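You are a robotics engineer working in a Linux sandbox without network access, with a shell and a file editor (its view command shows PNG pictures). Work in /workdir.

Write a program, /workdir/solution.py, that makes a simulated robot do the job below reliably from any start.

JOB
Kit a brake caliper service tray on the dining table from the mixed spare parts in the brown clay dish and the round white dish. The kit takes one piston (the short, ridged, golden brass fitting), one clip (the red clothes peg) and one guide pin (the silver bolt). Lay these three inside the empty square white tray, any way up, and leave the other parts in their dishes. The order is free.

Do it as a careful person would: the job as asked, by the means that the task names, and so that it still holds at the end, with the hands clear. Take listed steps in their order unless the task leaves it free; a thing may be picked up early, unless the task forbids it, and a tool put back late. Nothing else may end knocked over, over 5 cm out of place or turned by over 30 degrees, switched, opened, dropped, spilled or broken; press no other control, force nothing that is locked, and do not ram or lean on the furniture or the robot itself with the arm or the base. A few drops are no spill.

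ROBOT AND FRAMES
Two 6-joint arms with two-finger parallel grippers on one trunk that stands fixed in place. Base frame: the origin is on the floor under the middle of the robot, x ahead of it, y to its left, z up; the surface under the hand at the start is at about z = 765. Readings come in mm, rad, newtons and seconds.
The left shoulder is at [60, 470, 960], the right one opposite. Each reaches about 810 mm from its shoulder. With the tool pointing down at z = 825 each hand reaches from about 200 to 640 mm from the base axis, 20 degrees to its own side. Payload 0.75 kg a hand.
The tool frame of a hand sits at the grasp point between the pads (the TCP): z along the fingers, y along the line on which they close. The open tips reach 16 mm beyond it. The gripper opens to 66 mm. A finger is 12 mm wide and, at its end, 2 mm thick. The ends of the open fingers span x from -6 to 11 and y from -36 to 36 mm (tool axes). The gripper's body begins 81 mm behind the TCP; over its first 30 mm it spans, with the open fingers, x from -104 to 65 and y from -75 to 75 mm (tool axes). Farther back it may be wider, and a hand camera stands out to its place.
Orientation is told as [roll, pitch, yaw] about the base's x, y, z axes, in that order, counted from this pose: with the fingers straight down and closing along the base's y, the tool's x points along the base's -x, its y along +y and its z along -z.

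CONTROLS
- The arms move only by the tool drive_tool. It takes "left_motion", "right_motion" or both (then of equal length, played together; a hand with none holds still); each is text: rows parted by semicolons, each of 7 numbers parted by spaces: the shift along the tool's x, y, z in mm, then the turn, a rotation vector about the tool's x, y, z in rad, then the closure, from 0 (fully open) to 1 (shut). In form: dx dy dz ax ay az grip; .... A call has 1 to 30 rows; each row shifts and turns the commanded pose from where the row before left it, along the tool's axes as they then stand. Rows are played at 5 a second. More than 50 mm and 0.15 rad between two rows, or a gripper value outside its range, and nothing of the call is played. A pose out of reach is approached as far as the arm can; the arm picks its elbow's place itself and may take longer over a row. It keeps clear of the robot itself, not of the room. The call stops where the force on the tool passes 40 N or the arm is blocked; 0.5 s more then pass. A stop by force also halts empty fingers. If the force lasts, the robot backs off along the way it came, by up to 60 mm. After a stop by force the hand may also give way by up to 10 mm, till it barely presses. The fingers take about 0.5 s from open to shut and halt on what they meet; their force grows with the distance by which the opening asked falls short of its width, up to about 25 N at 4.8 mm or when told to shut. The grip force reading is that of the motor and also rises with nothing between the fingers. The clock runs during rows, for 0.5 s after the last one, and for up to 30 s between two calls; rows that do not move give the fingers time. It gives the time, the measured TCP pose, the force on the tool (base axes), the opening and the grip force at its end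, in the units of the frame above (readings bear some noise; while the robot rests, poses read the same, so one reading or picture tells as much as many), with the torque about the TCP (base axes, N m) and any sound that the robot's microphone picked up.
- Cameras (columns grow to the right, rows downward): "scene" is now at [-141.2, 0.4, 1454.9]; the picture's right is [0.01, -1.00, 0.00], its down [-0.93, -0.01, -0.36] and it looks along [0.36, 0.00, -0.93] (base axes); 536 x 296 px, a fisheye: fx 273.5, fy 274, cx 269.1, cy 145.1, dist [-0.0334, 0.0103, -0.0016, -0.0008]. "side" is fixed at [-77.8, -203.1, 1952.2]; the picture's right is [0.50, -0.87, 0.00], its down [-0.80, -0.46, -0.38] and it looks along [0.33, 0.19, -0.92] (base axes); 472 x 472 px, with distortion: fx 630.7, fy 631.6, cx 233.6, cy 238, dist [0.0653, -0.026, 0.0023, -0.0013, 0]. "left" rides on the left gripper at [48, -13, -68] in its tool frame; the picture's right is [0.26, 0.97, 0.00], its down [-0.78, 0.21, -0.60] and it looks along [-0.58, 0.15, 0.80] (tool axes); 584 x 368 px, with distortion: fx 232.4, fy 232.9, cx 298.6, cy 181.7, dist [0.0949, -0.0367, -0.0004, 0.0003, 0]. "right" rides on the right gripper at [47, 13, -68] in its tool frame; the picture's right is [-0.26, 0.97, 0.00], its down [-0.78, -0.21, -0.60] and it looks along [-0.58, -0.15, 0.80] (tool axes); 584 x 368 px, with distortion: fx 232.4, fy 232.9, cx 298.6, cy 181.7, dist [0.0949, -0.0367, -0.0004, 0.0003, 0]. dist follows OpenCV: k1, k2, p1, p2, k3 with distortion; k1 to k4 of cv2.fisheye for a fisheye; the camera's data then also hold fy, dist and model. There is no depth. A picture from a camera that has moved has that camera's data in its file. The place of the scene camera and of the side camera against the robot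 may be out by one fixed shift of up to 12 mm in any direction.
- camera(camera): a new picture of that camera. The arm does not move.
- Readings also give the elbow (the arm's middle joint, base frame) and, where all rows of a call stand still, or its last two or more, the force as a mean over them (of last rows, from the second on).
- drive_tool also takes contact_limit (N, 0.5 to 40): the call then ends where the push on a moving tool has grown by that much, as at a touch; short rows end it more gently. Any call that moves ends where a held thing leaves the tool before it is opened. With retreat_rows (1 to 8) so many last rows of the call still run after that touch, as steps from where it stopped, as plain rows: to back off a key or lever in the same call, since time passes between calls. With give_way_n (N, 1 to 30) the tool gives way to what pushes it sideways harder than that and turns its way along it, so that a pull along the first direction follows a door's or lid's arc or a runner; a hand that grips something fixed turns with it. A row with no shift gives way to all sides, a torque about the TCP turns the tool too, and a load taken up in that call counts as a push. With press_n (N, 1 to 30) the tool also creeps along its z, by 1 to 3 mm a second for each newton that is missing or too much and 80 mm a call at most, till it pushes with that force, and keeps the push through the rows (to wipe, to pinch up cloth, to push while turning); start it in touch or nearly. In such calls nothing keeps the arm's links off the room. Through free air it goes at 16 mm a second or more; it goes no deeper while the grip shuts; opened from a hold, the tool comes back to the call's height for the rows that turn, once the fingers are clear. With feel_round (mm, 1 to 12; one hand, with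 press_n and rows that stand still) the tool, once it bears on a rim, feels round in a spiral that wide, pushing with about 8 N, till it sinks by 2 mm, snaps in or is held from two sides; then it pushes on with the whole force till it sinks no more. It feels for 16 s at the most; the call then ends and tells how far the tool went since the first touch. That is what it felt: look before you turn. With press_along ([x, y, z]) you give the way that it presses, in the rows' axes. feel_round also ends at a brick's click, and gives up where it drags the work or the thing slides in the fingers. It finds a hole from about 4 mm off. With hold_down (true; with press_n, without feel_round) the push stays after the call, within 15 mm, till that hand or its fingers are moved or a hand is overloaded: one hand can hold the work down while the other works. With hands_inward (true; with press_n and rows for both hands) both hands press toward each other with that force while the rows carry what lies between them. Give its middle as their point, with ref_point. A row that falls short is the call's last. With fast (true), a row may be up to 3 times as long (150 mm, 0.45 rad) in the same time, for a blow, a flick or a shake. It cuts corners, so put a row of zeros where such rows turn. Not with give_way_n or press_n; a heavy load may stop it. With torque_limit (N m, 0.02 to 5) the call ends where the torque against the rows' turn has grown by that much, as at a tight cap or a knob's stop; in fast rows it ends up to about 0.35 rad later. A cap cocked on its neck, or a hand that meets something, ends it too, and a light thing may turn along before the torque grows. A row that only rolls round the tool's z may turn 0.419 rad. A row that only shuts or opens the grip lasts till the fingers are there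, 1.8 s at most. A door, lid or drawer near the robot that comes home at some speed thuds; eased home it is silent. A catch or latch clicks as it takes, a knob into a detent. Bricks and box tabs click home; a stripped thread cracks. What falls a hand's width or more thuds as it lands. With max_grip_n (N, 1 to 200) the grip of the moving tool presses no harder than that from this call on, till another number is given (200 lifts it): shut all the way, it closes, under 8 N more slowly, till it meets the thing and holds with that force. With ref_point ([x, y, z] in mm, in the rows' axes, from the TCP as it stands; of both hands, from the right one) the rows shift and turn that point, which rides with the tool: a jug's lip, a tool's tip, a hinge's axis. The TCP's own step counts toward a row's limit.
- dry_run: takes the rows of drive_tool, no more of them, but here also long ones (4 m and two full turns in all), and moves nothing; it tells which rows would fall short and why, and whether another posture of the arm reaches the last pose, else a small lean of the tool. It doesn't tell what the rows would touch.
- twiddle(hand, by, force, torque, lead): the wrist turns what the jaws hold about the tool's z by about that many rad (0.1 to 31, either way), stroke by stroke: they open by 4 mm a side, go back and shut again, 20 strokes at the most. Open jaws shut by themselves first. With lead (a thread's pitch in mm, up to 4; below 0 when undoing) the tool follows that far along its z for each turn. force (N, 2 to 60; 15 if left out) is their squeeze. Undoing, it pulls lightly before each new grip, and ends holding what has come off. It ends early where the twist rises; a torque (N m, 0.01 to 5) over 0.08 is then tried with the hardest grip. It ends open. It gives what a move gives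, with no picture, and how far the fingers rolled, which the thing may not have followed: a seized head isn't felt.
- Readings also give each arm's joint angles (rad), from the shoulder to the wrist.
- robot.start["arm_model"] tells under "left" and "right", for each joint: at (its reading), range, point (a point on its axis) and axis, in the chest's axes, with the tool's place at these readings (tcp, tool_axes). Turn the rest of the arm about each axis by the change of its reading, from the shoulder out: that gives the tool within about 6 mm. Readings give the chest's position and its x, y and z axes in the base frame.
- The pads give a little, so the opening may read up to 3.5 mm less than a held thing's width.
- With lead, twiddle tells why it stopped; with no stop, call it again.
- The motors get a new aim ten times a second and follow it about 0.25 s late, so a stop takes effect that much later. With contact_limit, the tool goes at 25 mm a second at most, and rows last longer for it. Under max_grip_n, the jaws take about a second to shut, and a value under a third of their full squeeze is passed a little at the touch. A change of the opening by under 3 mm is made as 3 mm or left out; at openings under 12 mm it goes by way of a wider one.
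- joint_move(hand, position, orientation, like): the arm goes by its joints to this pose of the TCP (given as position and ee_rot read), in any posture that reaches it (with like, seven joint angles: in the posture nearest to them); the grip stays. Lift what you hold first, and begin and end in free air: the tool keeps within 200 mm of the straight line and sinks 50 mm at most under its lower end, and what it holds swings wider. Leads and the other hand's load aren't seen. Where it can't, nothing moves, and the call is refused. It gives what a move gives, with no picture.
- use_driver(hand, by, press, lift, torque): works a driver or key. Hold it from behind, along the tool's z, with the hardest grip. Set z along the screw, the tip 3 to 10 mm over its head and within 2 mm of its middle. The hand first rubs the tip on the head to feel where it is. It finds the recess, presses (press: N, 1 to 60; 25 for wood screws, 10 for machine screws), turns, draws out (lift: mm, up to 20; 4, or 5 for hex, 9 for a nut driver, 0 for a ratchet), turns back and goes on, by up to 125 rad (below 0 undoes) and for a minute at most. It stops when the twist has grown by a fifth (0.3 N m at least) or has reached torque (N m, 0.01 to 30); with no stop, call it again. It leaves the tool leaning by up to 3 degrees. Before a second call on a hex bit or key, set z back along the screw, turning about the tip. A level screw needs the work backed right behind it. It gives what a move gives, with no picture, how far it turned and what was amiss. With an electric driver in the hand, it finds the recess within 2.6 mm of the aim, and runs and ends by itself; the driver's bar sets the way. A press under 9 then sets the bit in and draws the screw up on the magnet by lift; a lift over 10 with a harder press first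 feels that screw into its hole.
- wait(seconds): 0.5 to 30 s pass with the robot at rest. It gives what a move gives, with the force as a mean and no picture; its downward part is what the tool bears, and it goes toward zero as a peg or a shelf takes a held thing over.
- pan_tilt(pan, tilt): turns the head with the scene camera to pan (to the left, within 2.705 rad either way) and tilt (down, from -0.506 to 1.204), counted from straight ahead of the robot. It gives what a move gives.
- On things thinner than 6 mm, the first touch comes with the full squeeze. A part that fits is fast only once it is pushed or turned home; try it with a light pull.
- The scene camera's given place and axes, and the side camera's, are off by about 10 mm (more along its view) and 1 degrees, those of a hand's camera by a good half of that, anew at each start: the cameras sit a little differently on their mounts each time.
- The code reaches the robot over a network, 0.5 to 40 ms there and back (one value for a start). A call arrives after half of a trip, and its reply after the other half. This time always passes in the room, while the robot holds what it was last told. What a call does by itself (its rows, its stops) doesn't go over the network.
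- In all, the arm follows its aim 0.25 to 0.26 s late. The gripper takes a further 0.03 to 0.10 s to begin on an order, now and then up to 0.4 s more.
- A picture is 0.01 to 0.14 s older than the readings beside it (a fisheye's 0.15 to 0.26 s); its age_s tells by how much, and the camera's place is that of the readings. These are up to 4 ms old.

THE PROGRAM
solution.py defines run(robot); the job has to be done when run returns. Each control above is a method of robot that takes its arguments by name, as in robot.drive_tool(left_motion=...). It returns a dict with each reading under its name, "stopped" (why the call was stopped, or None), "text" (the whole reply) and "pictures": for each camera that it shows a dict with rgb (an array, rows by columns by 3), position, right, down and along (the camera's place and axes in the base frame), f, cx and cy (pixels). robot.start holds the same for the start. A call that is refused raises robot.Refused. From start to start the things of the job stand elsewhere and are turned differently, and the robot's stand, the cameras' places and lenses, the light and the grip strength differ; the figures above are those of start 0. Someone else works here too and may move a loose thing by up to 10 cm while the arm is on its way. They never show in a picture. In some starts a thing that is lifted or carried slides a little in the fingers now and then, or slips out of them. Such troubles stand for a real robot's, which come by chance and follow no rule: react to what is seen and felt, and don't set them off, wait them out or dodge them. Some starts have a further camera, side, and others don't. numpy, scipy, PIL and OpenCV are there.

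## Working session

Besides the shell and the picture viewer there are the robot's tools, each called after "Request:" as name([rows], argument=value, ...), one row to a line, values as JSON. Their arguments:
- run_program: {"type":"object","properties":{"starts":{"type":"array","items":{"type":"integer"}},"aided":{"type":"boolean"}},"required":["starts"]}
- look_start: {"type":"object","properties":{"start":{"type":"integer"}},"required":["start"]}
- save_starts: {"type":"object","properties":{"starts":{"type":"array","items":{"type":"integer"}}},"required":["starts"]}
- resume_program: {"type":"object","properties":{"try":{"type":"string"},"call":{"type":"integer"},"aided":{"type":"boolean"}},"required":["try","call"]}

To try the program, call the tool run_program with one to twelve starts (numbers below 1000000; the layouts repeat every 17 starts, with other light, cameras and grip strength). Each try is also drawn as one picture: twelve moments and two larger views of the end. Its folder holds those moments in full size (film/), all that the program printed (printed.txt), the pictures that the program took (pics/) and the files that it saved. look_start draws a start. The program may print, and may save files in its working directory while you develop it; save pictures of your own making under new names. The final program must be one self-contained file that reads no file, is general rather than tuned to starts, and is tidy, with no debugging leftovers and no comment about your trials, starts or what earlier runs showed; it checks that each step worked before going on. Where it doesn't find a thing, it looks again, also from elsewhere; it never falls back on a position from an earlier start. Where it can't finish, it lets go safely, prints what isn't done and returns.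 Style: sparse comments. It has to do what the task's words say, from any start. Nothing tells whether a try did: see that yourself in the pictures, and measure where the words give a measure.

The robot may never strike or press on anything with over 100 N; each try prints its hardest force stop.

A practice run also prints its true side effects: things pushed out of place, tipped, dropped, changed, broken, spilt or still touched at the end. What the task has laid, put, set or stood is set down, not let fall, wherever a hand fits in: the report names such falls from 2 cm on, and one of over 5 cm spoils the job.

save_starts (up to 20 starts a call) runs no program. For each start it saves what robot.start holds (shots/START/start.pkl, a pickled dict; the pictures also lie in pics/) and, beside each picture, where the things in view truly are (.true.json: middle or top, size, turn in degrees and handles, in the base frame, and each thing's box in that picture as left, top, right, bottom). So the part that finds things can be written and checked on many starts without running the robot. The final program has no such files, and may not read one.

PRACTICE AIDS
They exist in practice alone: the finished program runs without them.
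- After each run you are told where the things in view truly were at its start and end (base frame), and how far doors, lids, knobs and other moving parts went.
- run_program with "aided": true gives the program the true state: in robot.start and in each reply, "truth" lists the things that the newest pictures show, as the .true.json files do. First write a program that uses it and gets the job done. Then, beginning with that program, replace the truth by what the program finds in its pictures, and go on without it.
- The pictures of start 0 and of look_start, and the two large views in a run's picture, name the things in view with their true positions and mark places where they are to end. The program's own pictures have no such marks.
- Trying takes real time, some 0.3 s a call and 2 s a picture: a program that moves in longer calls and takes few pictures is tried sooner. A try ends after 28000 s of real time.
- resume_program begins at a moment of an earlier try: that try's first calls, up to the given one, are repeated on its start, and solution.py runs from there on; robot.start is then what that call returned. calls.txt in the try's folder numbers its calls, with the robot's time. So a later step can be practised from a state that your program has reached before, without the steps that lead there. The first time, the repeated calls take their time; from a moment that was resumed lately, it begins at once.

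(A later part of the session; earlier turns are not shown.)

```bash
cd /workdir/dev; ls; cat build.sh; wc -l p1_view.py p2_a_vessels.py p2_b_parts.py p3_control.py; cat p1_view.py p2_a_vessels.py
```

```text
aided.py
at.py
build.sh
crops.py
data.py
debug_tail.py
ds.py
ed.py
errs.py
fault_tail.py
fb.sh
fingers.py
fingers2.py
fitcam.py
fs.py
ft.py
ft_.py
lb.py
m.png
m1.png
m2.png
m3.png
m_cl.png
m_co.png
m_ho.png
mk.py
mont.py
n.sh
o1.txt
o2.txt
old_p2b.txt
old_p3.txt
p1_view.py
p2_a_vessels.py
p2_b_parts.py
p3_control.py
pinset.pkl
pinset.py
pk.py
res_cl.pkl
res_co.pkl
res_ho.pkl
show.py
summ.py
tb.py
tb2.py
tb3.py
tops.py
tp.py
tp3.py
tp4.py
tp5.py
tr.py
tv.py
tv2.py
tv3.py
#!/bin/sh
cd /workdir/dev
cat p1_view.py p2_a_vessels.py p2_b_parts.py p3_control.py > ../solution.py
for f in "$@"; do cat $f >> ../solution.py; done
python -c "import sys;sys.dont_write_bytecode=True;sys.path.insert(0,'/workdir');import solution"
  159 p1_view.py
   80 p2_a_vessels.py
  204 p2_b_parts.py
  473 p3_control.py
  916 total
"""Kit the service tray: brass piston, red clip and silver guide pin from the two dishes."""
from dataclasses import dataclass

import cv2
import numpy as np
from scipy import ndimage
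from scipy.spatial.transform import Rotation

# Lengths are in mm. A pose is [x, y, z, roll, pitch, yaw] of the TCP in the base frame.
TABLE = 766.0
FLOOR = TABLE + 4.5
DOWN = np.diag([-1.0, 1.0, -1.0])
OPEN = 66.0
TIP = np.array([2.7, 0.0, 16.0])


def tool_axes(pose):
    return Rotation.from_euler("xyz", pose[..., 3:]).as_matrix() @ DOWN


def unit(angle):
    return np.array([np.cos(angle), np.sin(angle)])


def wrap(angle, period):
    return (angle + period / 2) % period - period / 2


def distance(a, b):
    return float(np.linalg.norm(a[:2] - b[:2]))


def blur(image, sigma):
    return cv2.GaussianBlur(image, (0, 0), sigma)


def ramp(values, low, high):
    return np.clip((values - low) / (high - low), 0, 1)


def morph(image, operation, size):
    disk = cv2.getStructuringElement(cv2.MORPH_ELLIPSE, (size, size))
    return cv2.morphologyEx(image.astype(np.float32), operation, disk)


def correlate(image, kernel):
    return cv2.filter2D(image.astype(np.float32), -1, kernel.astype(np.float32),
                        borderType=cv2.BORDER_CONSTANT)


class Setback(Exception):
    """A step did not work."""


@dataclass
class Sighting:
    xy: np.ndarray
    turn: float
    score: float = 0.0
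    floor: float = FLOOR


class View:
    """One picture with its camera; for a hand camera, also where the hand stood."""

    def __init__(self, picture, pose=None, opening=OPEN):
        self.rgb = np.ascontiguousarray(picture["rgb"])
        self.given_place = np.array(picture["position"], float)
        self.place = self.given_place
        self.axes = np.array([picture["right"], picture["down"], picture["along"]], float).T
        self.focal = np.array([picture["f"], picture.get("fy", picture["f"])])
        self.middle = np.array([picture["cx"], picture["cy"]])
        self.dist = np.r_[picture.get("dist", []), np.zeros(5)]
        self.fisheye = picture.get("model") == "fisheye"
        self.pose, self.opening = pose, opening
        self.clear = np.ones(self.rgb.shape[:2], np.uint8)

    def project(self, points):
        q = (points - self.place) @ self.axes
        xy = q[..., :2] / np.maximum(q[..., 2:], 1.0)
        r = np.linalg.norm(xy, axis=-1, keepdims=True) + 1e-9
        k = self.dist
        if self.fisheye:
            t = np.arctan(r)
            scale = t * (1 + k[0] * t**2 + k[1] * t**4 + k[2] * t**6 + k[3] * t**8) / r
        else:
            r = np.minimum(r, 1.6)
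            scale = 1 + k[0] * r**2 + k[1] * r**4 + k[4] * r**6
        return xy * scale * self.focal + self.middle

    def project_tool(self, points):
        return self.project(self.pose[:3] + points @ tool_axes(self.pose).T)

    def remount(self, offset):
        """Shift a hand camera by its mounting error and mask out the fingers."""
        self.place = self.given_place + tool_axes(self.pose) @ offset
        self.clear[:] = 1
        wedge = np.array([[-6, -1, 1], [6, -1, 1], [6, 3, 1], [-26, 3, -60], [15, 18, -38],
                          [17, 42, -42], [20, 60, -60]], float)
        for side in (-1, 1):
            corners = self.project_tool((wedge + TIP + [0, self.opening / 2, 0]) * [1, side, 1])
            hull = cv2.convexHull(np.clip(corners, -3000, 3000).astype(np.int32))
            cv2.fillConvexPoly(self.clear, hull, 0)
        self.clear[int(0.8 * len(self.clear)):] = 0

    def plan(self, grid, z):
        """The picture as seen from straight above on the level z, and where that is valid."""
        uv = self.project(grid.points(z)).astype(np.float32)
        image = cv2.remap(self.rgb, uv, None, cv2.INTER_LINEAR, borderMode=cv2.BORDER_REPLICATE)
        return image.astype(np.float32), cv2.remap(self.clear, uv, None, cv2.INTER_NEAREST) > 0


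class Grid:
    """A patch of the table; rows run along x and columns along y."""

    def __init__(self, middle, half, cell):
        self.cell = cell
        count = np.ceil(np.broadcast_to(half, 2) / cell).astype(int)
        self.origin = np.asarray(middle[:2], float) - count * cell
        self.shape = tuple(2 * count + 1)

    def xy(self, index):
        return self.origin + np.asarray(index) * self.cell

    def points(self, z):
        xy = self.xy(np.moveaxis(np.indices(self.shape), 0, -1))
        return np.dstack([xy, np.full(self.shape, z)])


def finger_outline(opening):
    """Short pieces (start, end, side) of the fingers' silhouettes in the tool frame."""
    corners = np.array([[-18.7, 3.6, -40], [-4.9, 0, 0], [4.9, 0, 0], [4.9, 2.3, 0],
                        [11.2, 14.5, -30]]) + TIP + [0, opening / 2, 0]
    lines = [np.linspace(corners[i], corners[i + 1], n) for i, n in ((0, 14), (1, 8), (3, 14))]
    starts = np.concatenate([line[:-1] for line in lines])
    ends = np.concatenate([line[1:] for line in lines])
    mirror = [1, -1, 1]
    return np.r_[starts, starts * mirror], np.r_[ends, ends * mirror], np.repeat([1, -1], len(ends))


def mounting_error(views):
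    """The hand camera's shift (tool axes) that lays the modelled fingers on the seen ones."""
    offset = np.zeros(3)
    for step, count, gap in ((2.0, 9, 4.0), (1.0, 3, 2.0), (0.3, 3, 1.2)):
        trials = offset + step * (np.indices([2 * count + 1] * 3).reshape(3, -1).T - count)
        score = 0
        for view in views:
            light = blur(np.log(view.rgb.max(2).astype(np.float32) + 25), 1.2)
            shifts = (trials - (view.place - view.given_place) @ tool_axes(view.pose))[:, None]
            starts, ends, side = finger_outline(view.opening)
            a, b = view.project_tool(starts - shifts), view.project_tool(ends - shifts)
            outward = (b - a)[..., ::-1] * [1, -1] * side[:, None]
            outward *= gap / np.linalg.norm(outward, axis=-1, keepdims=True)
            outside, inside = (cv2.remap(light, ((a + b) / 2 + s * outward).astype(np.float32), None,
                                         cv2.INTER_LINEAR, borderMode=cv2.BORDER_REPLICATE)
                               for s in (1, -1))
            score = score + np.tanh((outside - inside) * gap / 2).mean(1)
        offset = trials[np.argmax(score)]
    return offset


@dataclass(frozen=True)
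class Vessel:
    name: str
    half: float
    corner: float
    rim: float
    slope: float
    shade: float
    white: bool
    least_score: float

    def outside(self, offsets, turn):
        """Signed distance from the rim."""
        local = np.stack([offsets @ unit(turn), offsets @ unit(turn + np.pi / 2)], -1)
        q = np.abs(local) - (self.half - self.corner)
        return np.linalg.norm(np.maximum(q, 0), axis=-1) + np.minimum(q.max(-1), 0) - self.corner

    def level(self, offsets, turn):
        return np.interp(self.outside(offsets, turn), [-self.slope, -5, -1, 0],
                         [FLOOR, self.rim, self.rim, TABLE])


TRAY = Vessel("tray", 95, 30, TABLE + 19, 14, 30, True, 0.55)
CLAY_DISH = Vessel("clay dish", 81, 81, TABLE + 42, 28, 14, False, 0.3)
WHITE_DISH = Vessel("white dish", 87, 87, TABLE + 20, 35, 14, True, 0.42)


def edge_field(image):
    """Edge directions as complex numbers of doubled angle; clear edges have length 1."""
    along_x, along_y = np.gradient(blur(np.log(image + 20), 0.7), axis=(0, 1))
    doubled = ((along_x + 1j * along_y) ** 2).mean(2)
    energy = blur(np.abs(doubled), 0.8)
    return (blur(doubled.real, 0.8) + 1j * blur(doubled.imag, 0.8)) / (energy + 0.02**2)


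def vessel_scores(view, vessel, grid, turns):
    """How well edges follow the rim and the colour within it fits, by turn and place."""
    image, valid = view.plan(grid, vessel.rim)
    valid = ndimage.binary_erosion(valid, iterations=2)
    edges = edge_field(image) * valid
    red, green, blue = np.moveaxis(np.log(blur(image, 1) + 8), 2, 0)
    if vessel.white:
        warmth = np.maximum(red, green) - blue
        cast = np.clip(np.median(warmth[valid]), 0.12, 0.35) if valid.any() else 0
        wrong = np.maximum(ramp(warmth - cast, 0.05, 0.2), image.max(2) < 75)
    else:
        wrong = ramp(red - green, 0.55, 0.3)
    tint = np.clip(red - green, -0.03, 0.15)
    offsets = Grid([0, 0], 1.5 * vessel.half, grid.cell).points(0)[..., :2]

    def mean(values, weights):
        weights = weights / weights.sum()
        return correlate(values * valid, weights) / np.maximum(correlate(valid, weights), 0.1)

    scores = []
    for turn in turns:
        outside = vessel.outside(offsets, turn)
        rim = np.exp(-0.5 * ((outside + 3) / 3.5) ** 2)
        rim /= rim.sum()
        normal = np.exp(2j * np.arctan2(*np.gradient(outside)[::-1]))
        match = correlate(edges.real, rim * normal.real) + correlate(edges.imag, rim * normal.imag)
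        score = match / np.maximum(correlate(valid, rim), 0.7) - 0.6 * mean(wrong, outside < -8)
        if vessel.white:
            score += 2.5 * (mean(tint, np.abs(outside - 8) < 7) - mean(tint, np.abs(outside + 8) < 7))
        scores.append(score)
    return np.array(scores)


def find_vessel(view, vessel, middle, half, taken=()):
    grid = Grid(middle, np.add(half, 1.3 * vessel.half), 2.5)
    places = grid.points(0)[..., :2]
    turns = np.radians(np.arange(-45, 45, 3)) if vessel.corner < vessel.half else [0.0]
    scores = vessel_scores(view, vessel, grid, turns)
    scores[:, np.any(np.abs(places - middle) > half, axis=2)] = -1
    for other in taken:
        scores[:, np.linalg.norm(places - other.xy, axis=2) < 130] = -1
    turn, *index = np.unravel_index(np.argmax(scores), scores.shape)
    return Sighting(grid.xy(index), turns[turn], scores.max())
```

```bash
cd /workdir/dev; cat p2_b_parts.py
```

```text
def above_background(values):
    background = ndimage.median_filter(values[::4, ::4], 15)
    return values - cv2.resize(background, values.shape[::-1])


def greenish(image):
    red, green, blue = np.moveaxis(blur(image, 1), 2, 0)
    return (green > 1.1 * red + 3) & (green > blue)


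def brass(image):
    red, green, blue = np.moveaxis(blur(image, 1), 2, 0)
    yellow = ramp(above_background((green - 0.38 * red - 0.62 * blue) / (red + 20)), 0.025, 0.07)
    yellow *= ramp((red - blue) / (red + 20), 0.15, 0.35)
    yellow *= 1 - morph(greenish(image), cv2.MORPH_DILATE, 9)
    return np.maximum(yellow, 0.8 * morph(morph(yellow, cv2.MORPH_OPEN, 3), cv2.MORPH_CLOSE, 25))


def scarlet(image):
    red, green, blue = np.moveaxis(blur(image, 1), 2, 0)
    hue = (green - blue) / np.maximum(red - blue, 1)
    return ramp(above_background((red - green) / (red + 20)), 0.05, 0.18) * ramp(hue, 0.6, 0.45)


def steel(image):
    """Thin dark streaks with fine detail, which shadows lack, away from anything coloured."""
    image = blur(image, 0.7)
    light = np.log(image.mean(2) + 20)

    def streaks(width, contrast, glint):
        dark = np.maximum(morph(light, cv2.MORPH_BLACKHAT, width) - 0.017, 0)
        return morph(np.tanh(dark / contrast), cv2.MORPH_CLOSE, glint)

    detail = morph(streaks(5, 0.06, 11), cv2.MORPH_DILATE, 3)
    green = morph(morph(greenish(image), cv2.MORPH_OPEN, 5), cv2.MORPH_DILATE, 11)
    coloured = np.max([ramp(np.ptp(image, axis=2), 50, 70), brass(image), scarlet(image), green], 0)
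    coloured = morph(morph(coloured, cv2.MORPH_OPEN, 9), cv2.MORPH_DILATE, 15)
    return streaks(13, 0.13, 9) * (0.2 + 0.8 * detail) * (1 - coloured)


@dataclass(eq=False)
class Part:
    name: str
    dish: Vessel
    looks: object
    length: float
    width: float
    height: float
    seen_width: float
    grip_range: tuple
    row: float
    taken: int = 0
    whole: bool = True
    by_ends: bool = False
    misses: int = 0
    last_seen: np.ndarray = None
    in_tray: Sighting = None

    @property
    def seen_length(self):
        return self.length if self.whole else self.length / 2.4

    @property
    def size_in_hand(self):
        return np.array([self.width, self.length] if self.by_ends else [self.length, self.width])

    def fits(self, width):
        low, high = (self.length - 8, self.length + 6) if self.by_ends else self.grip_range
        return low < width < high


def kit():
    return (Part("piston", CLAY_DISH, brass, 48, 22, 22, 14, (14, 27), row=45),
            Part("guide pin", WHITE_DISH, steel, 44, 14, 14, 7, (10, 15.5), row=2),
            Part("clip", WHITE_DISH, scarlet, 72, 12, 16, 11, (8, 22), row=-40))


def box(offsets, turn, start, end, near, far):
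    along, across = offsets @ unit(turn), offsets @ unit(turn + np.pi / 2)
    return (ramp(np.minimum(along - start, end - along), -1.5, 1.5)
            * ramp(np.minimum(across - near, far - across), -1.5, 1.5))


def bar_scores(evidence, valid, part, turns):
    """How well a bar of the part's size is filled, and its surroundings are not; 2 mm cells."""
    around = np.where(valid, evidence, 0.3)[::2, ::2]
    spread = morph(around, cv2.MORPH_DILATE, 5)
    half, wide = part.seen_length / 2, part.seen_width / 2
    offsets = Grid([0, 0], half + 24, 2).points(0)[..., :2]
    cuts = np.linspace(-half, half, 4)

    def mean(values, *bounds):
        weights = box(offsets, *bounds)
        return correlate(values, weights / weights.sum())

    scores = []
    for turn in turns:
        thirds = [mean(evidence[::2, ::2], turn, a, b, -wide, wide) for a, b in zip(cuts, cuts[1:])]
        score = (np.mean(thirds, 0) + np.min(thirds, 0)) / 2
        for way in (turn, turn + np.pi):
            score -= 0.6 * mean(around, way, -half, half, wide + 4, wide + 11)
            score -= 0.4 * mean(spread, way, half + 10, half + 20, -wide, wide)
        scores.append(score)
    return np.array(scores)


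def rim_doubt(places, turn, vessels):
    """Rims cast thin shadows along themselves that resemble a steel part."""
    doubt = 0
    for vessel, seen in vessels.items():
        a, b = (vessel.outside(places + way * unit(turn) - seen.xy, seen.turn) for way in (-1, 1))
        doubt = np.maximum(doubt, (a > -vessel.shade) * (a < 28) * (1 - (a - b) ** 2 / 4))
    return 0.35 * doubt


def centred(seen, part, evidence, places):
    """Move a match to the middle and the long axis of its own patch."""
    long, wide = part.seen_length / 2 + 8, part.seen_width / 2 + 6
    for _ in range(3):
        weights = evidence * box(places - seen.xy, seen.turn, -long, long, -wide, wide) + 1e-12
        seen.xy = np.tensordot(weights, places) / weights.sum()
        seen.turn = np.angle(np.sum(weights * ((places - seen.xy) @ [1, 1j]) ** 2)) / 2
    return seen


def find_part(view, part, near, radius, vessels):
    """The best match within radius of a sighting; a weak one is tried again for glare."""
    grid = Grid(near.xy, radius + 70, 1.0)
    image, valid = view.plan(grid, near.floor + 0.6 * part.height)
    places = grid.points(0)[..., :2]
    cells, turns = places[::2, ::2], np.radians(np.arange(0, 180, 7.5))
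    matches = []
    for glare in (0, 1):
        evidence = part.looks(image + glare * 60 * ramp(image, 215, 255) ** 2) * valid
        scores = bar_scores(evidence, valid, part, turns) - glare * 0.08
        if part.looks is steel:
            for layer, turn in zip(scores, turns):
                layer -= rim_doubt(cells, turn, vessels)
        scores[:, np.linalg.norm(cells - near.xy, axis=2) > radius] = -1
        turn, row, column = np.unravel_index(np.argmax(scores), scores.shape)
        seen = Sighting(cells[row, column], turns[turn], scores.max(), near.floor)
        matches.append(centred(seen, part, evidence, places))
        if seen.score > 0.55:
            break
    return max(matches, key=lambda seen: seen.score)


def place_in_tray(part, views, trays):
    """Where the part lies from the tray's middle, if one view is plain or both agree."""
    inside = []
    for view, tray in zip(views, trays):
        seen = find_part(view, part, tray, 100, {TRAY: tray})
        seen.xy = seen.xy - tray.xy
        ends = seen.xy + np.outer([-0.5, 0.5], part.seen_length * unit(seen.turn))
        if seen.score > 0.3 and TRAY.outside(ends, tray.turn).max() < -8:
            inside.append(seen)
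    agreed = len(inside) == 2 and distance(inside[0].xy, inside[1].xy) < 18
    sure = [seen for seen in inside if seen.score > (0.46 if agreed else 0.6)]
    return max(sure, key=lambda seen: seen.score, default=None)


def ground(places, vessels):
    levels = [vessel.level(places - at.xy, at.turn) for vessel, at in vessels.items()]
    return np.max(levels + [np.full(places.shape[:-1], TABLE)], axis=0)


def resting_level(part, seen, vessels):
    """The level of the part's underside at its middle, as it bridges floors, slopes and rims."""
    spans = np.linspace(1, 0.4 * part.seen_length, 10)
    back, ahead = ground(seen.xy + np.multiply.outer([-spans, spans], unit(seen.turn)), vessels)
    levels = (np.outer(back, spans) + np.outer(spans, ahead)) / np.add.outer(spans, spans)
    return min(levels.max(), WHITE_DISH.rim)


@dataclass
class Grip:
    shift: np.ndarray
    by_ends: bool
    opening: float
    awkwardness: float
    level: float = FLOOR


def plan_grip(part, seen, vessels):
    """The grip that gets farthest down the part; the light vessels tip if a finger rests on them."""
    grips = [Grip(shift * unit(seen.turn), False, part.width + slack, 0.3 * abs(shift) + cost)
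             for shift in part.seen_length * np.linspace(-0.36, 0.36, 7)
             for slack, cost in ((18, 0), (12, 3))]
    if part.whole and part.length + 16 <= OPEN:
        grips.append(Grip(np.zeros(2), True, part.length + 16, 7))
    rise, x, y = np.mgrid[0:43:6, -1:1:3j, -1:1:21j].reshape(3, -1)
    for grip in grips:
        turn = seen.turn + grip.by_ends * np.pi / 2
        fingers = (np.outer(x * (6 + 0.28 * rise), unit(turn))
                   + np.outer(y * (grip.opening / 2 + 2 + 0.3 * rise), unit(turn + np.pi / 2)))
        free = np.max(ground(seen.xy + grip.shift + fingers, vessels) - rise)
        grip.level = max(min(free, seen.floor), free - 3, seen.floor - 8 * (1 + part.misses))
    grips = [grip for grip in grips if grip.level <= WHITE_DISH.rim]
    if not grips:
        raise Setback("it lies where the fingers do not fit")
    grips.sort(key=lambda grip: grip.level + grip.awkwardness)
    return grips[max(part.misses - 1, 0) % len(grips)]
```

```bash
cd /workdir/dev; cat p3_control.py; cat debug_tail.py; cat fault_tail.py; cat fb.sh
```

```text
def raised(pose, height):
    return pose + [0, 0, height, 0, 0, 0]


def fingertips(opening):
    return TIP + [[x, y * (opening / 2 + 2), 0] for x in (-5, 5) for y in (-1, 1)]


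def standing_on(pose, points, level):
    """The pose moved up or down till the lowest of these tool points is on the level."""
    return raised(pose, level - pose[2] - np.min(points @ tool_axes(pose)[2]))


class Arm:
    EASY_REACH, REACH = 565.0, 586.0
    HAND = 200.0
    FRICTION = 8.0

    def __init__(self, robot, side):
        self.robot, self.side = robot, side
        self.sign = 1 if side == "left" else -1
        self.inward = -self.sign * np.pi / 2
        start = robot.start
        self.shoulder = np.add(start["chest position"], start["arm_model"][side]["point"][1])
        self.read(start)
        self.aim, self.opening = self.pose.copy(), OPEN
        self.free_lag = 8.0
        self.mount = np.zeros(3)
        self.finger_views = []
        if side in start["pictures"]:
            self.finger_views.append(View(start["pictures"][side], self.pose, self.width))

    def read(self, reply):
        self.pose = np.r_[reply[self.side + "_position"], reply[self.side + "_ee_rot"]]
        self.pose[5] = self.inward + wrap(self.pose[5] - self.inward, 2 * np.pi)
        self.width = reply[self.side + "_grip_width"]
        self.push = reply[self.side + "_force"][2]

    @property
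    def holds(self):
        return self.opening == 0 and self.width > 4

    @property
    def lag(self):
        return self.pose[2] - self.aim[2]

    def look(self):
        view = View(self.robot.camera(camera=self.side)["pictures"][self.side], self.pose, self.width)
        if len(self.finger_views) < 4 and self.opening == OPEN:
            self.finger_views.append(view)
            self.mount = mounting_error(self.finger_views)
        view.remount(self.mount)
        return view

    def move(self, *poses, opening=None, step=30):
        if opening is not None:
            self.opening = opening
        path = [self.aim]
        for pose in poses or [self.aim]:
            change = pose - path[-1]
            count = max(1, np.linalg.norm(change[:3]) / step, np.abs(change[3:]).sum() / 0.13)
            path.extend(np.linspace(path[-1], pose, int(np.ceil(count)) + 1)[1:])
        for first in range(0, len(path) - 1, 30):
            self.play(path[first:first + 31])

    def play(self, path):
        rows = []
        for a, b in zip(path, path[1:]):
            turn = Rotation.from_matrix(tool_axes(a).T @ tool_axes(b)).as_rotvec()
            row = np.r_[(b[:3] - a[:3]) @ tool_axes(a), turn, 1 - self.opening / OPEN]
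            rows.append(" ".join(f"{value:.5f}" for value in row))
        try:
            reply = self.robot.drive_tool(**{self.side + "_motion": "; ".join(rows)})
        except self.robot.Refused as refusal:
            raise Setback(f"a move was refused ({refusal})") from refusal
        self.read(reply)
        self.aim = path[-1]
        if reply["stopped"]:
            line = np.concatenate([np.linspace(a, b, 20) for a, b in zip(path, path[1:])])
            self.aim = line[np.argmin((line - self.pose) ** 2 @ [1, 1, 1, 1e4, 1e4, 1e4])]
            if "now the measured" in reply["text"]:
                self.aim = self.pose.copy()
            raise Setback(f"the arm was stopped ({reply['stopped']})")

    def command_for(self, pose):
        """The command that brings the soft arm to this pose if it keeps its present lag."""
        return np.r_[pose[:3] + self.aim[:3] - self.pose[:3], pose[3:]]

    def rise_to(self, z):
        for _ in range(6):
            if self.pose[2] > z - 2:
                return
            self.move(raised(self.aim, z - self.pose[2] + 1), step=14)

    def lift_off(self):
        """Start upwards, a little outwards too, since the joints' friction draws the hand in."""
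        outward = (self.pose[:2] - self.shoulder[:2]) / distance(self.pose, self.shoulder)
        self.move(self.aim + np.r_[6 * outward, 16, 0, 0, 0], step=10)

    def lower(self, pose):
        """Go down in short steps and ease off at a touch; tells how high above the pose it ended."""
        for _ in range(25):
            height = self.pose[2] - pose[2]
            if height < 1:
                break
            step = min(height, np.clip(height - 6, 4, 10))
            aside = np.clip(0.7 * (pose[:2] - self.pose[:2]), -step, step)
            self.move(np.r_[self.aim[:2] + aside, self.aim[2] - step, pose[3:]], step=6)
            sunk = height - (self.pose[2] - pose[2])
            stalled = sunk < 0.35 * step and self.lag > self.free_lag + min(height, 5)
            if stalled and (height < 8 or self.push > self.FRICTION):
                self.move(raised(self.aim, self.lag - self.free_lag + 2))
                break
        return self.pose[2] - pose[2]

    def release(self):
        self.move(opening=min(self.width + 12, OPEN))
        self.lift_off()
        self.rise_to(self.pose[2] + 25)

    def withdraw(self):
        self.rise_to(TABLE + 100)

    def park(self):
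        self.withdraw()
        drawn_in = np.r_[min(self.aim[0], 290), self.aim[1], max(self.aim[2], 950), self.aim[3:]]
        self.move(drawn_in, np.array([280, self.sign * 460, 1000, 0, 0, self.inward]), opening=OPEN)

    def yaw_along(self, turn, period=np.pi):
        """The hand's yaw for a line on the table; its long side never swings far out over the table."""
        swing = wrap(self.sign * (self.inward - turn) - (period - np.pi / 2) / 2, period)
        return self.inward - self.sign * np.clip(swing + (period - np.pi / 2) / 2, -0.35, 1.85)

    def posture(self, tool_point, place, yaw, liking=(0, 0), roll_cost=2.0, lift=0):
        """Cost and pose that put a tool point on a place, leaning only as far as the reach needs."""
        roll, pitch = np.mgrid[-24:25:2, -46:25:2].reshape(2, -1)
        poses = np.zeros((len(roll), 6))
        poses[:, 3], poses[:, 4], poses[:, 5] = np.radians(roll), np.radians(pitch), yaw
        axes = tool_axes(poses)
        poses[:, :3] = place - axes @ tool_point
        wrist = poses[:, :3] - self.HAND * axes[:, :, 2] - self.shoulder
        stretch = np.maximum(np.linalg.norm(wrist, axis=1), np.linalg.norm(wrist + [0, 0, lift], axis=1))
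        cost = (np.hypot(roll_cost * (roll - liking[0]), pitch - liking[1]) ** 2 / 12
                + 0.6 * np.maximum(stretch - self.EASY_REACH, 0) + 10 * np.maximum(stretch - self.REACH, 0))
        return cost.min(), poses[np.argmin(cost)]

    def in_view(self, depth):
        """The tool point at this depth that the hand camera sees clear of both fingers."""
        return np.array([19 - 0.42 * depth, self.sign * 0.15 * (depth - 16), depth])

    def survey(self, xy, depth):
        self.withdraw()
        self.move(self.posture(self.in_view(depth), np.r_[xy, FLOOR], self.inward)[1], opening=OPEN)
        return self.look()

    def laying_pose(self, spot):
        return self.posture(TIP, np.r_[spot.xy, FLOOR], spot.turn, roll_cost=1.3, lift=50)

    def grasp_pose(self, part, seen, spot):
        """Lean partly as for laying the part down, and with the wrist a little towards the robot."""
        cost, laying = self.laying_pose(spot)
        yaw = self.yaw_along(seen.turn + part.by_ends * np.pi / 2)
        liking = np.clip(0.6 * np.degrees(laying[3:5]) - 3 * unit(yaw)[::-1], [-6, -16], [6, 16])
        more, pose = self.posture(TIP - [0, 0, 4], np.r_[seen.xy, seen.floor], yaw, liking, 3.0, 60)
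        return cost + more, pose


class Job:
    WORKSPACE = (np.array([480.0, 0.0]), (220, 540))
    HEAD_TILT = 0.8
    SURE = 0.4

    def __init__(self, robot):
        self.robot = robot
        self.arms = [Arm(robot, "left"), Arm(robot, "right")]
        self.arm = None
        self.vessels = {}
        self.mapped = False
        self.nearby = {}
        self.tray = None
        self.tray_from_head = None
        self.parts = kit()
        self.trouble = {}

    def fixed_view(self, camera="scene"):
        return View(self.robot.camera(camera=camera)["pictures"][camera])

    def turn_head(self, pan=0.0, tilt=HEAD_TILT):
        self.robot.pan_tilt(pan=pan, tilt=tilt)
        self.robot.wait(seconds=0.5)

    def change_to(self, arm):
        if self.arm not in (None, arm):
            self.arm.park()
        self.arm = arm

    def wide_views(self, first):
        yield first
        if "side" in self.robot.start["pictures"]:
            yield self.fixed_view("side")
        for pan, tilt in ((-0.3, 0.65), (0.2, 1.0)):
            self.turn_head(pan, tilt)
            view = self.fixed_view()
            self.turn_head()
            yield view
        for y in (300, 150, 0, -150, -300):
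            self.change_to(self.arms[y < 0])
            yield self.arm.survey([400, y], 300)

    def find_vessels(self):
        self.change_to(None)
        first, found = self.fixed_view(), {}
        for vessel in (TRAY, CLAY_DISH, WHITE_DISH):
            for view in self.wide_views(first):
                seen = find_vessel(view, vessel, *self.WORKSPACE, found.values())
                if seen.score > vessel.least_score:
                    found[vessel] = seen
                    break
            if TRAY not in found:
                raise Setback("the tray was not found")
        self.change_to(None)
        self.vessels.update(found)
        self.tray, self.tray_from_head, self.mapped = found[TRAY], None, True

    def follow_tray(self):
        """Check the tray with the head camera; tells whether it has been moved."""
        view, before = self.fixed_view(), self.tray_from_head
        seen = find_vessel(view, TRAY, (before or self.tray).xy, 125)
        if seen.score < 0.45:
            return False
        if before is None:
            self.tray_from_head = self.tray = seen
            return False
        turned = wrap(seen.turn - before.turn, np.pi / 2)
        if seen.score < find_vessel(view, TRAY, before.xy, 4).score + 0.1 and abs(turned) < 0.2:
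            return False
        self.tray = Sighting(self.tray.xy + seen.xy - before.xy, self.tray.turn + turned)
        self.tray_from_head = seen
        return True

    def inspect_tray(self, depths):
        """Measure the tray from two heights with the working hand, and see what lies in it."""
        self.follow_tray()
        for _ in range(3):
            views = {depth: self.arm.survey(self.tray.xy, depth) for depth in depths}
            views = [views[depth] for depth in sorted(depths)]
            near, far = (find_vessel(view, TRAY, self.tray.xy, 70) for view in views)
            if self.follow_tray() or far.score < 0.45:
                continue
            if near.score < 0.45 or distance(near.xy, far.xy) > 28:
                near = far
            # The camera's error of aim shrinks with the height.
            self.tray = Sighting(near.xy + 0.7 * (near.xy - far.xy), far.turn)
            self.vessels[TRAY] = far
            for part in self.parts:
                if part.taken:
                    part.in_tray = place_in_tray(part, views, (near, far))
            return
        self.mapped = False
        raise Setback("the tray is not where it was seen")

    def free_spot(self, arm, part, blocked=()):
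        """A place in the tray near the part's own row, with room for the part and the fingers."""
        yaw = arm.yaw_along(self.tray.turn, np.pi / 2)
        long, wide = part.size_in_hand / 2
        outline = [[x, y] for x in np.linspace(-long, long, 5) for y in (-wide, 0, wide)]
        outline += [[x, y] for x in (-9, 9) for y in (-wide - 9, wide + 9)]
        spots = Grid([0, 0], 60, 3).points(0)[..., :2].reshape(-1, 2)
        points = spots[:, None] + np.array(outline) @ [unit(yaw), unit(yaw + np.pi / 2)]
        room = -TRAY.outside(points, self.tray.turn) - TRAY.slope - 4
        for other, seen in ((other, other.in_tray) for other in self.parts if other.in_tray):
            along = np.clip((points - seen.xy) @ unit(seen.turn), -other.length / 2, other.length / 2)
            gap = np.linalg.norm(points - seen.xy - along[..., None] * unit(seen.turn), axis=2)
            room = np.minimum(room, gap - other.width / 2)
        merit = np.minimum(room.min(1), 14) - 0.15 * np.linalg.norm(spots - [part.row, 8 * arm.sign], axis=1)
        for xy in blocked:
            merit -= np.maximum(30 - np.linalg.norm(self.tray.xy + spots - xy, axis=1), 0)
        return Sighting(self.tray.xy + spots[np.argmax(merit)], yaw)

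    def choose_arm(self, part, seen, loyalty=8):
        """Bring in the arm that serves this place and the tray best; tells whether it changed."""
        arm = min(self.arms, key=lambda arm: arm.grasp_pose(part, seen, self.free_spot(arm, part))[0]
                  - loyalty * (arm is self.arm))
        if arm is self.arm:
            return False
        self.change_to(arm)
        self.inspect_tray((240, 130))
        return True

    def look_for(self, part, xy, depth):
        view, self.nearby = self.arm.survey(xy, depth), {}
        for vessel, before in self.vessels.items():
            away = distance(before.xy, xy)
            if away < 250:
                seen = find_vessel(view, vessel, before.xy, 110 if away < 90 else 50)
                self.nearby[vessel] = seen if seen.score > vessel.least_score else before
                if distance(self.nearby[vessel].xy, xy) < 130:
                    self.vessels[vessel] = self.nearby[vessel]
        seen = find_part(view, part, Sighting(xy, 0), 130, self.nearby)
        seen.floor = resting_level(part, seen, self.nearby)
        return seen if seen.score > (self.SURE if part.whole else 0.55) else None

    def search_places(self, part):
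        homes = [self.vessels[part.dish].xy] if part.dish in self.vessels else []
        if part.last_seen is not None:
            homes.insert(0, part.last_seen)
        for aside, depth in (([0, 0], 200), ([0, 0], 150), ([0, 90], 220), ([0, -90], 220),
                             ([-80, 0], 220)):
            for xy in homes:
                yield xy + aside, depth
        for vessel, at in self.vessels.items():
            if vessel is TRAY or not part.taken:
                yield at.xy, 180

    def search(self, part):
        for count, (xy, depth) in enumerate(self.search_places(part)):
            self.choose_arm(part, Sighting(xy, np.pi / 2), 100 if count else 8)
            seen = self.look_for(part, xy, depth)
            if seen and (self.choose_arm(part, seen) or distance(seen.xy, xy) > 85):
                seen = self.look_for(part, seen.xy, 200)
            if seen:
                part.last_seen = seen.xy
                return seen
        # A coloured part that stands on end or is half hidden is known by a piece of it.
        part.whole = part.looks is steel or not part.whole
        self.mapped = False
        raise Setback("it was not found")

    def approach(self, part, seen, opening):
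        """Close in on the part, looking again on the way; gives its last sighting and the grasp."""
        arm, spot = self.arm, self.free_spot(self.arm, part)

        def sight(near, radius):
            again = find_part(arm.look(), part, near, radius, {})
            if again.score < 0.18:
                raise Setback("it was lost from view")
            if again.score < self.SURE:
                # Only a piece of it shows, so its middle is known better from before.
                again.xy += (near.xy - again.xy) @ unit(again.turn) * unit(again.turn)
            return again, arm.grasp_pose(part, again, spot)[1]

        grasp = arm.grasp_pose(part, seen, spot)[1]
        arm.move(grasp + np.r_[tool_axes(grasp) @ [15, 0, -110], 0, 0, 0])
        seen, grasp = sight(seen, 30)
        for again in range(3):
            if again:
                arm.withdraw()
            hover = raised(grasp, 46) + np.r_[6 * tool_axes(grasp)[:2, 0], 0, 0, 0, 0]
            arm.move(arm.command_for(hover), opening=min(opening + 10, OPEN), step=14)
            arm.free_lag = arm.lag
            planned, (seen, grasp) = grasp, sight(seen, 22)
            if distance(grasp, planned) < 14 and abs(grasp[5] - planned[5]) < 0.3:
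                return seen, grasp
        raise Setback("it did not lie still")

    def pick(self, part, seen):
        """Grasp the part; gives the corners of its underside in the tool frame."""
        arm, grip = self.arm, plan_grip(part, seen, self.nearby)
        part.by_ends = grip.by_ends
        seen, grasp = self.approach(part, seen, grip.opening)
        grasp[:2] += grip.shift
        level = grip.level + 0.15 * part.height - min(part.misses, 2)
        grasp = standing_on(grasp, fingertips(grip.opening), level)
        part.misses += 1
        over = np.r_[grasp[:2], arm.pose[2] - 8, grasp[3:]]
        arm.move(arm.command_for(over), opening=grip.opening, step=8)
        short = arm.lower(grasp)
        if short > 0.3 * part.height + 3 * part.misses:
            raise Setback("the fingers met something above it")
        arm.move(opening=0)
        if not part.fits(arm.width):
            arm.release()
            raise Setback("the fingers did not close on it")
        part.taken, part.whole, part.misses = part.taken + 1, True, 0
        sides = part.size_in_hand[:, None] * [unit(grasp[5]), unit(grasp[5] + np.pi / 2)]
        floor = max(seen.floor, level + short - 0.5 * part.height)
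        corners = [[*(seen.xy + [x, y] @ sides), floor] for x in (-0.5, 0.5) for y in (-0.5, 0.5)]
        underside = (corners - arm.pose[:3]) @ tool_axes(arm.pose)
        arm.lift_off()
        return underside

    def carry(self, pose, underside, clearance):
        """Take the held part to just above a pose, as low over the rims as is safe."""
        arm = self.arm
        way = np.linspace(np.r_[arm.pose[:3], arm.aim[3:]], pose, 2 + int(distance(arm.pose, pose) / 16))
        for point in way:
            rims = [vessel.rim for vessel, at in self.vessels.items()
                    if vessel.outside(point[:2] - at.xy, at.turn) < 55]
            point[2] = standing_on(point, underside, max(rims + [WHITE_DISH.rim]) + clearance)[2]
        way[:, 2] = np.maximum.accumulate(way[::-1, 2])[::-1]
        arm.rise_to(way[0, 2])
        if arm.holds:
            arm.move(*raised(way[1:], -arm.lag), step=18)
        if not arm.holds:
            raise Setback("it slipped out of the fingers")

    def lay(self, part, underside):
        arm, blocked = self.arm, []
        underside = np.r_[underside, fingertips(arm.width + 12)]
        self.follow_tray()
        for _ in range(5):
            spot = self.free_spot(arm, part, blocked)
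            pose = standing_on(arm.laying_pose(spot)[1], underside, FLOOR + 0.5)
            # A part taken up from where it fell may hang askew.
            self.carry(pose, underside, 15 if part.taken == 1 else 32)
            if self.follow_tray():
                continue
            if arm.lower(pose) < 11:
                arm.release()
                return
            blocked.append(spot.xy)
        raise Setback("no free place was found in the tray")

    def transfer(self, part):
        if not self.mapped:
            self.find_vessels()
        part.by_ends = False
        seen = self.search(part)
        if part.in_tray:
            return
        underside = self.pick(part, seen)
        for _ in range(3):
            if self.arm.holds:
                self.attempt(part, self.lay, part, underside)
        part.last_seen = self.arm.pose[:2].copy()

    def clear_hand(self):
        """Set down whatever is still held, and take the hand up."""
        if self.arm.holds:
            self.arm.lower(standing_on(np.r_[self.arm.pose[:3], self.arm.aim[3:]], fingertips(30), FLOOR))
            self.arm.release()
        self.arm.withdraw()

    def attempt(self, subject, step, *arguments):
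        try:
            step(*arguments)
            return True
        except Setback as setback:
            self.trouble[subject] = str(setback)
            return False

    def work(self):
        for arm in self.arms:
            any(self.attempt(arm, arm.park) for _ in range(3))
        self.turn_head()
        for _ in range(7):
            for part in self.parts:
                if part.in_tray:
                    continue
                self.attempt(part, self.transfer, part)
                if self.arm and any(self.attempt(part, self.clear_hand) for _ in range(3)):
                    self.attempt(part, self.inspect_tray, (130, 240))

    def finish(self):
        if self.arm:
            for step in (self.clear_hand, self.arm.park):
                any(self.attempt(self.arm, step) for _ in range(3))
        for part in self.parts:
            if not part.in_tray:
                print(f"Not done: the {part.name} was not seen in the tray;",
                      self.trouble.get(part, "the cause is not known"))
        if all(part.in_tray for part in self.parts):
            print("The piston, the clip and the guide pin lie in the tray.")


def run(robot):
    job = Job(robot)
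    try:
        job.work()
    finally:
        job.finish()


import pickle as _pk
_LOG=[];_N=[]
np.set_printoptions(suppress=True,precision=1,linewidth=200)
def _f(x):
    if isinstance(x,Sighting): return f"<{x.xy[0]:.0f},{x.xy[1]:.0f} {np.degrees(x.turn):.0f}d s{x.score:.2f} f{x.floor:.0f}>"
    if isinstance(x,(Part,Vessel)): return x.name
    if isinstance(x,Grip): return f'G{x.shift} ends={x.by_ends} o{x.opening} l{x.level:.1f}'
    if isinstance(x,Arm): return x.side
    if isinstance(x,(View,Job)): return ''
    if isinstance(x,np.ndarray): return str(np.r_[x[:3],np.degrees(x[3:])]) if x.shape==(6,) else str(x) if x.size<6 else '.'
    if isinstance(x,(tuple,list)): return '('+' '.join(_f(y) for y in x)+')'
    if isinstance(x,dict): return '{'+' '.join(_f(k)+':'+_f(v) for k,v in x.items())+'}'
    if isinstance(x,float): return f"{x:.1f}"
    return str(x)[:40]
def _wrap(o,n,after=None):
    f=o[n] if isinstance(o,dict) else getattr(o,n)
    def g(*a,**k):
        try: r=f(*a,**k)
        except Setback as e:
            if not hasattr(e,'said'): e.said=1;print('SETBACK',len(_LOG),n,str(e)[:90])
            _N.append(f"{len(_LOG)} {n}{_f(a)} !! {e}");raise
        _N.append(f"{len(_LOG)} {n}{_f(a[:4])} -> {_f(r)} {after(*a) if after else ''}");return r
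    if isinstance(o,dict): o[n]=g
    else: setattr(o,n,g)
for _n in('find_vessel','find_part','mounting_error','resting_level','plan_grip'): _wrap(globals(),_n)
for _n in('transfer','pick','lay','carry','approach','search','choose_arm','follow_tray','clear_hand'): _wrap(Job,_n)
_wrap(Job,'inspect_tray',lambda s,*a:_f(s.tray)+_f({p:p.in_tray for p in s.parts if p.in_tray}))
for _n in('lower','park'): _wrap(Arm,_n)
_play=Arm.play
def _p(s,path):
    try: _play(s,path)
    finally: _N.append(f"{len(_LOG)}     {s.side} {len(path)-1} rows at {_f(s.pose)} bias {(s.aim-s.pose)[:3]} F {s.robot.last[s.side+'_force']} w {s.width}")
Arm.play=_p
class _Spy:
    def __init__(s,robot): s.r=robot;s.start=robot.start;s.Refused=robot.Refused;s.last=robot.start
    def __getattr__(s,n):
        def f(**k):
            r=getattr(s.r,n)(**k)
            if 'left_position' in r: s.last=r
            _LOG.append(dict(call=n,args=k,reply=r,tag='',truth={},state={a:b for a,b in s.last.items() if a not in('pictures','text')}))
            for l in r.get('text','').split('\n'):
                if 'sound' in l or 'heard' in l or 'short' in l: _N.append(f'{len(_LOG)} NOTE {l}');(sum('NOTE' in n for n in _N)<4) and print('NOTE',len(_LOG),l[-90:])
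            return r
        return f
_run=run
def run(robot):
    robot=_Spy(robot)
    try: _run(robot)
    finally:
        _pk.dump((robot.start,_LOG),open('log.pkl','wb'));open('notes.txt','w').write('\n'.join(_N)+'\n')


import os as _os
_PLAN=_os.environ.get('X') or PLAN_HERE
_seed=int(abs(_os.getpid()))
_ST=dict(job=None,truth={},done=set(),arm=None)
_init=Job.__init__
def _i(s,r):
    _init(s,r);_ST['job']=s;_ST['rng']=np.random.default_rng(int(abs(sum(r.start['left_position']))*10)+_PLAN.get('seed',0))
Job.__init__=_i
_NM={'piston':'hose coupling','guide pin':'coach bolt','clip':'clothes peg','tray':'enamel tray','clay dish':'clay casserole dish','white dish':'saucer dish'}
def _truth(name):
    j=_ST['job']
    for c in ('scene',j.arm.side):
        for t in j.robot.r.camera(camera=c).get('truth',[]):
            if t['name']==_NM[name]: return t
def _say(what,name):
    t=_truth(name);m=f"{len(_LOG)} FAULT {what} {name} -> {t and (t['centre'],t['yaw'],t.get('tilt'))}";print(m);_N.append(m)
_lay=Job.lay
def _l(s,part,u):
    k=('slip',part.name)
    if k in _PLAN and k not in _ST['done']:
        _ST['done'].add(k);_ST['slip']=(_ST['rng'].uniform(*_PLAN[k]),part.name)
    _drag('lay',part)
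    return _lay(s,part,u)
Job.lay=_l
_play2=Arm.play
def _p2(s,path):
    if _ST.get('slip') and distance(path[0],path[-1])>60:
        f,name=_ST.pop('slip');k=max(1,int(f*(len(path)-1)))
        _play2(s,path[:k+1]);a=s.aim.copy()
        s.move(a+[0,0,0,0,0,-s.sign*_ST['rng'].uniform(-.3,_PLAN.get('spin',.3))])
        s.move(opening=45);s.move(s.aim);s.move(a);s.move(opening=0);_say('slip',name)
        raise Setback('injected slip')
    _play2(s,path)
Arm.play=_p2
def _drag(when,part):
    k=(when,part.name)
    if k not in _PLAN or k in _ST['done']: return
    _ST['done'].add(k);name,way,far=_PLAN[k];j=_ST['job'];arm=j.arm
    if arm.holds: arm=[a for a in j.arms if a is not arm][0]
    ves=[v for v in(TRAY,CLAY_DISH,WHITE_DISH) if v.name==name][0]
    u=unit(np.radians(way));c=np.array(_truth(name)['centre'][:2]);a,o=arm.aim.copy(),arm.opening
    g=unit(np.pi);p=arm.posture(TIP,np.r_[c+g*(ves.half-5),ves.rim-11],arm.inward)[1]
    arm.move(raised(p,90),opening=40);arm.move(raised(p,30));arm.lower(p);arm.move(opening=0)
    arm.move(raised(arm.aim,6)+np.r_[u*far,0,0,0,0],step=8);arm.move(opening=36);arm.lift_off();arm.withdraw();arm.move(a,opening=o);_say('moved',name)
_pick=Job.pick
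def _k(s,part,*a):
    _drag('pick',part);return _pick(s,part,*a)
Job.pick=_k
#!/bin/sh
cd /workdir/dev; sed "s/PLAN_HERE/$1/" fault_tail.py > ft_.py; ./build.sh debug_tail.py ft_.py
```

```bash
cd /workdir/dev; ./build.sh debug_tail.py; ls /workdir/runs | tail -5; df -h /workdir | tail -1
```

```text
013_start9
014_start11
014_start16
014_start4
014_start9
/dev/vda        252G  4.9G   77G   6% /
```

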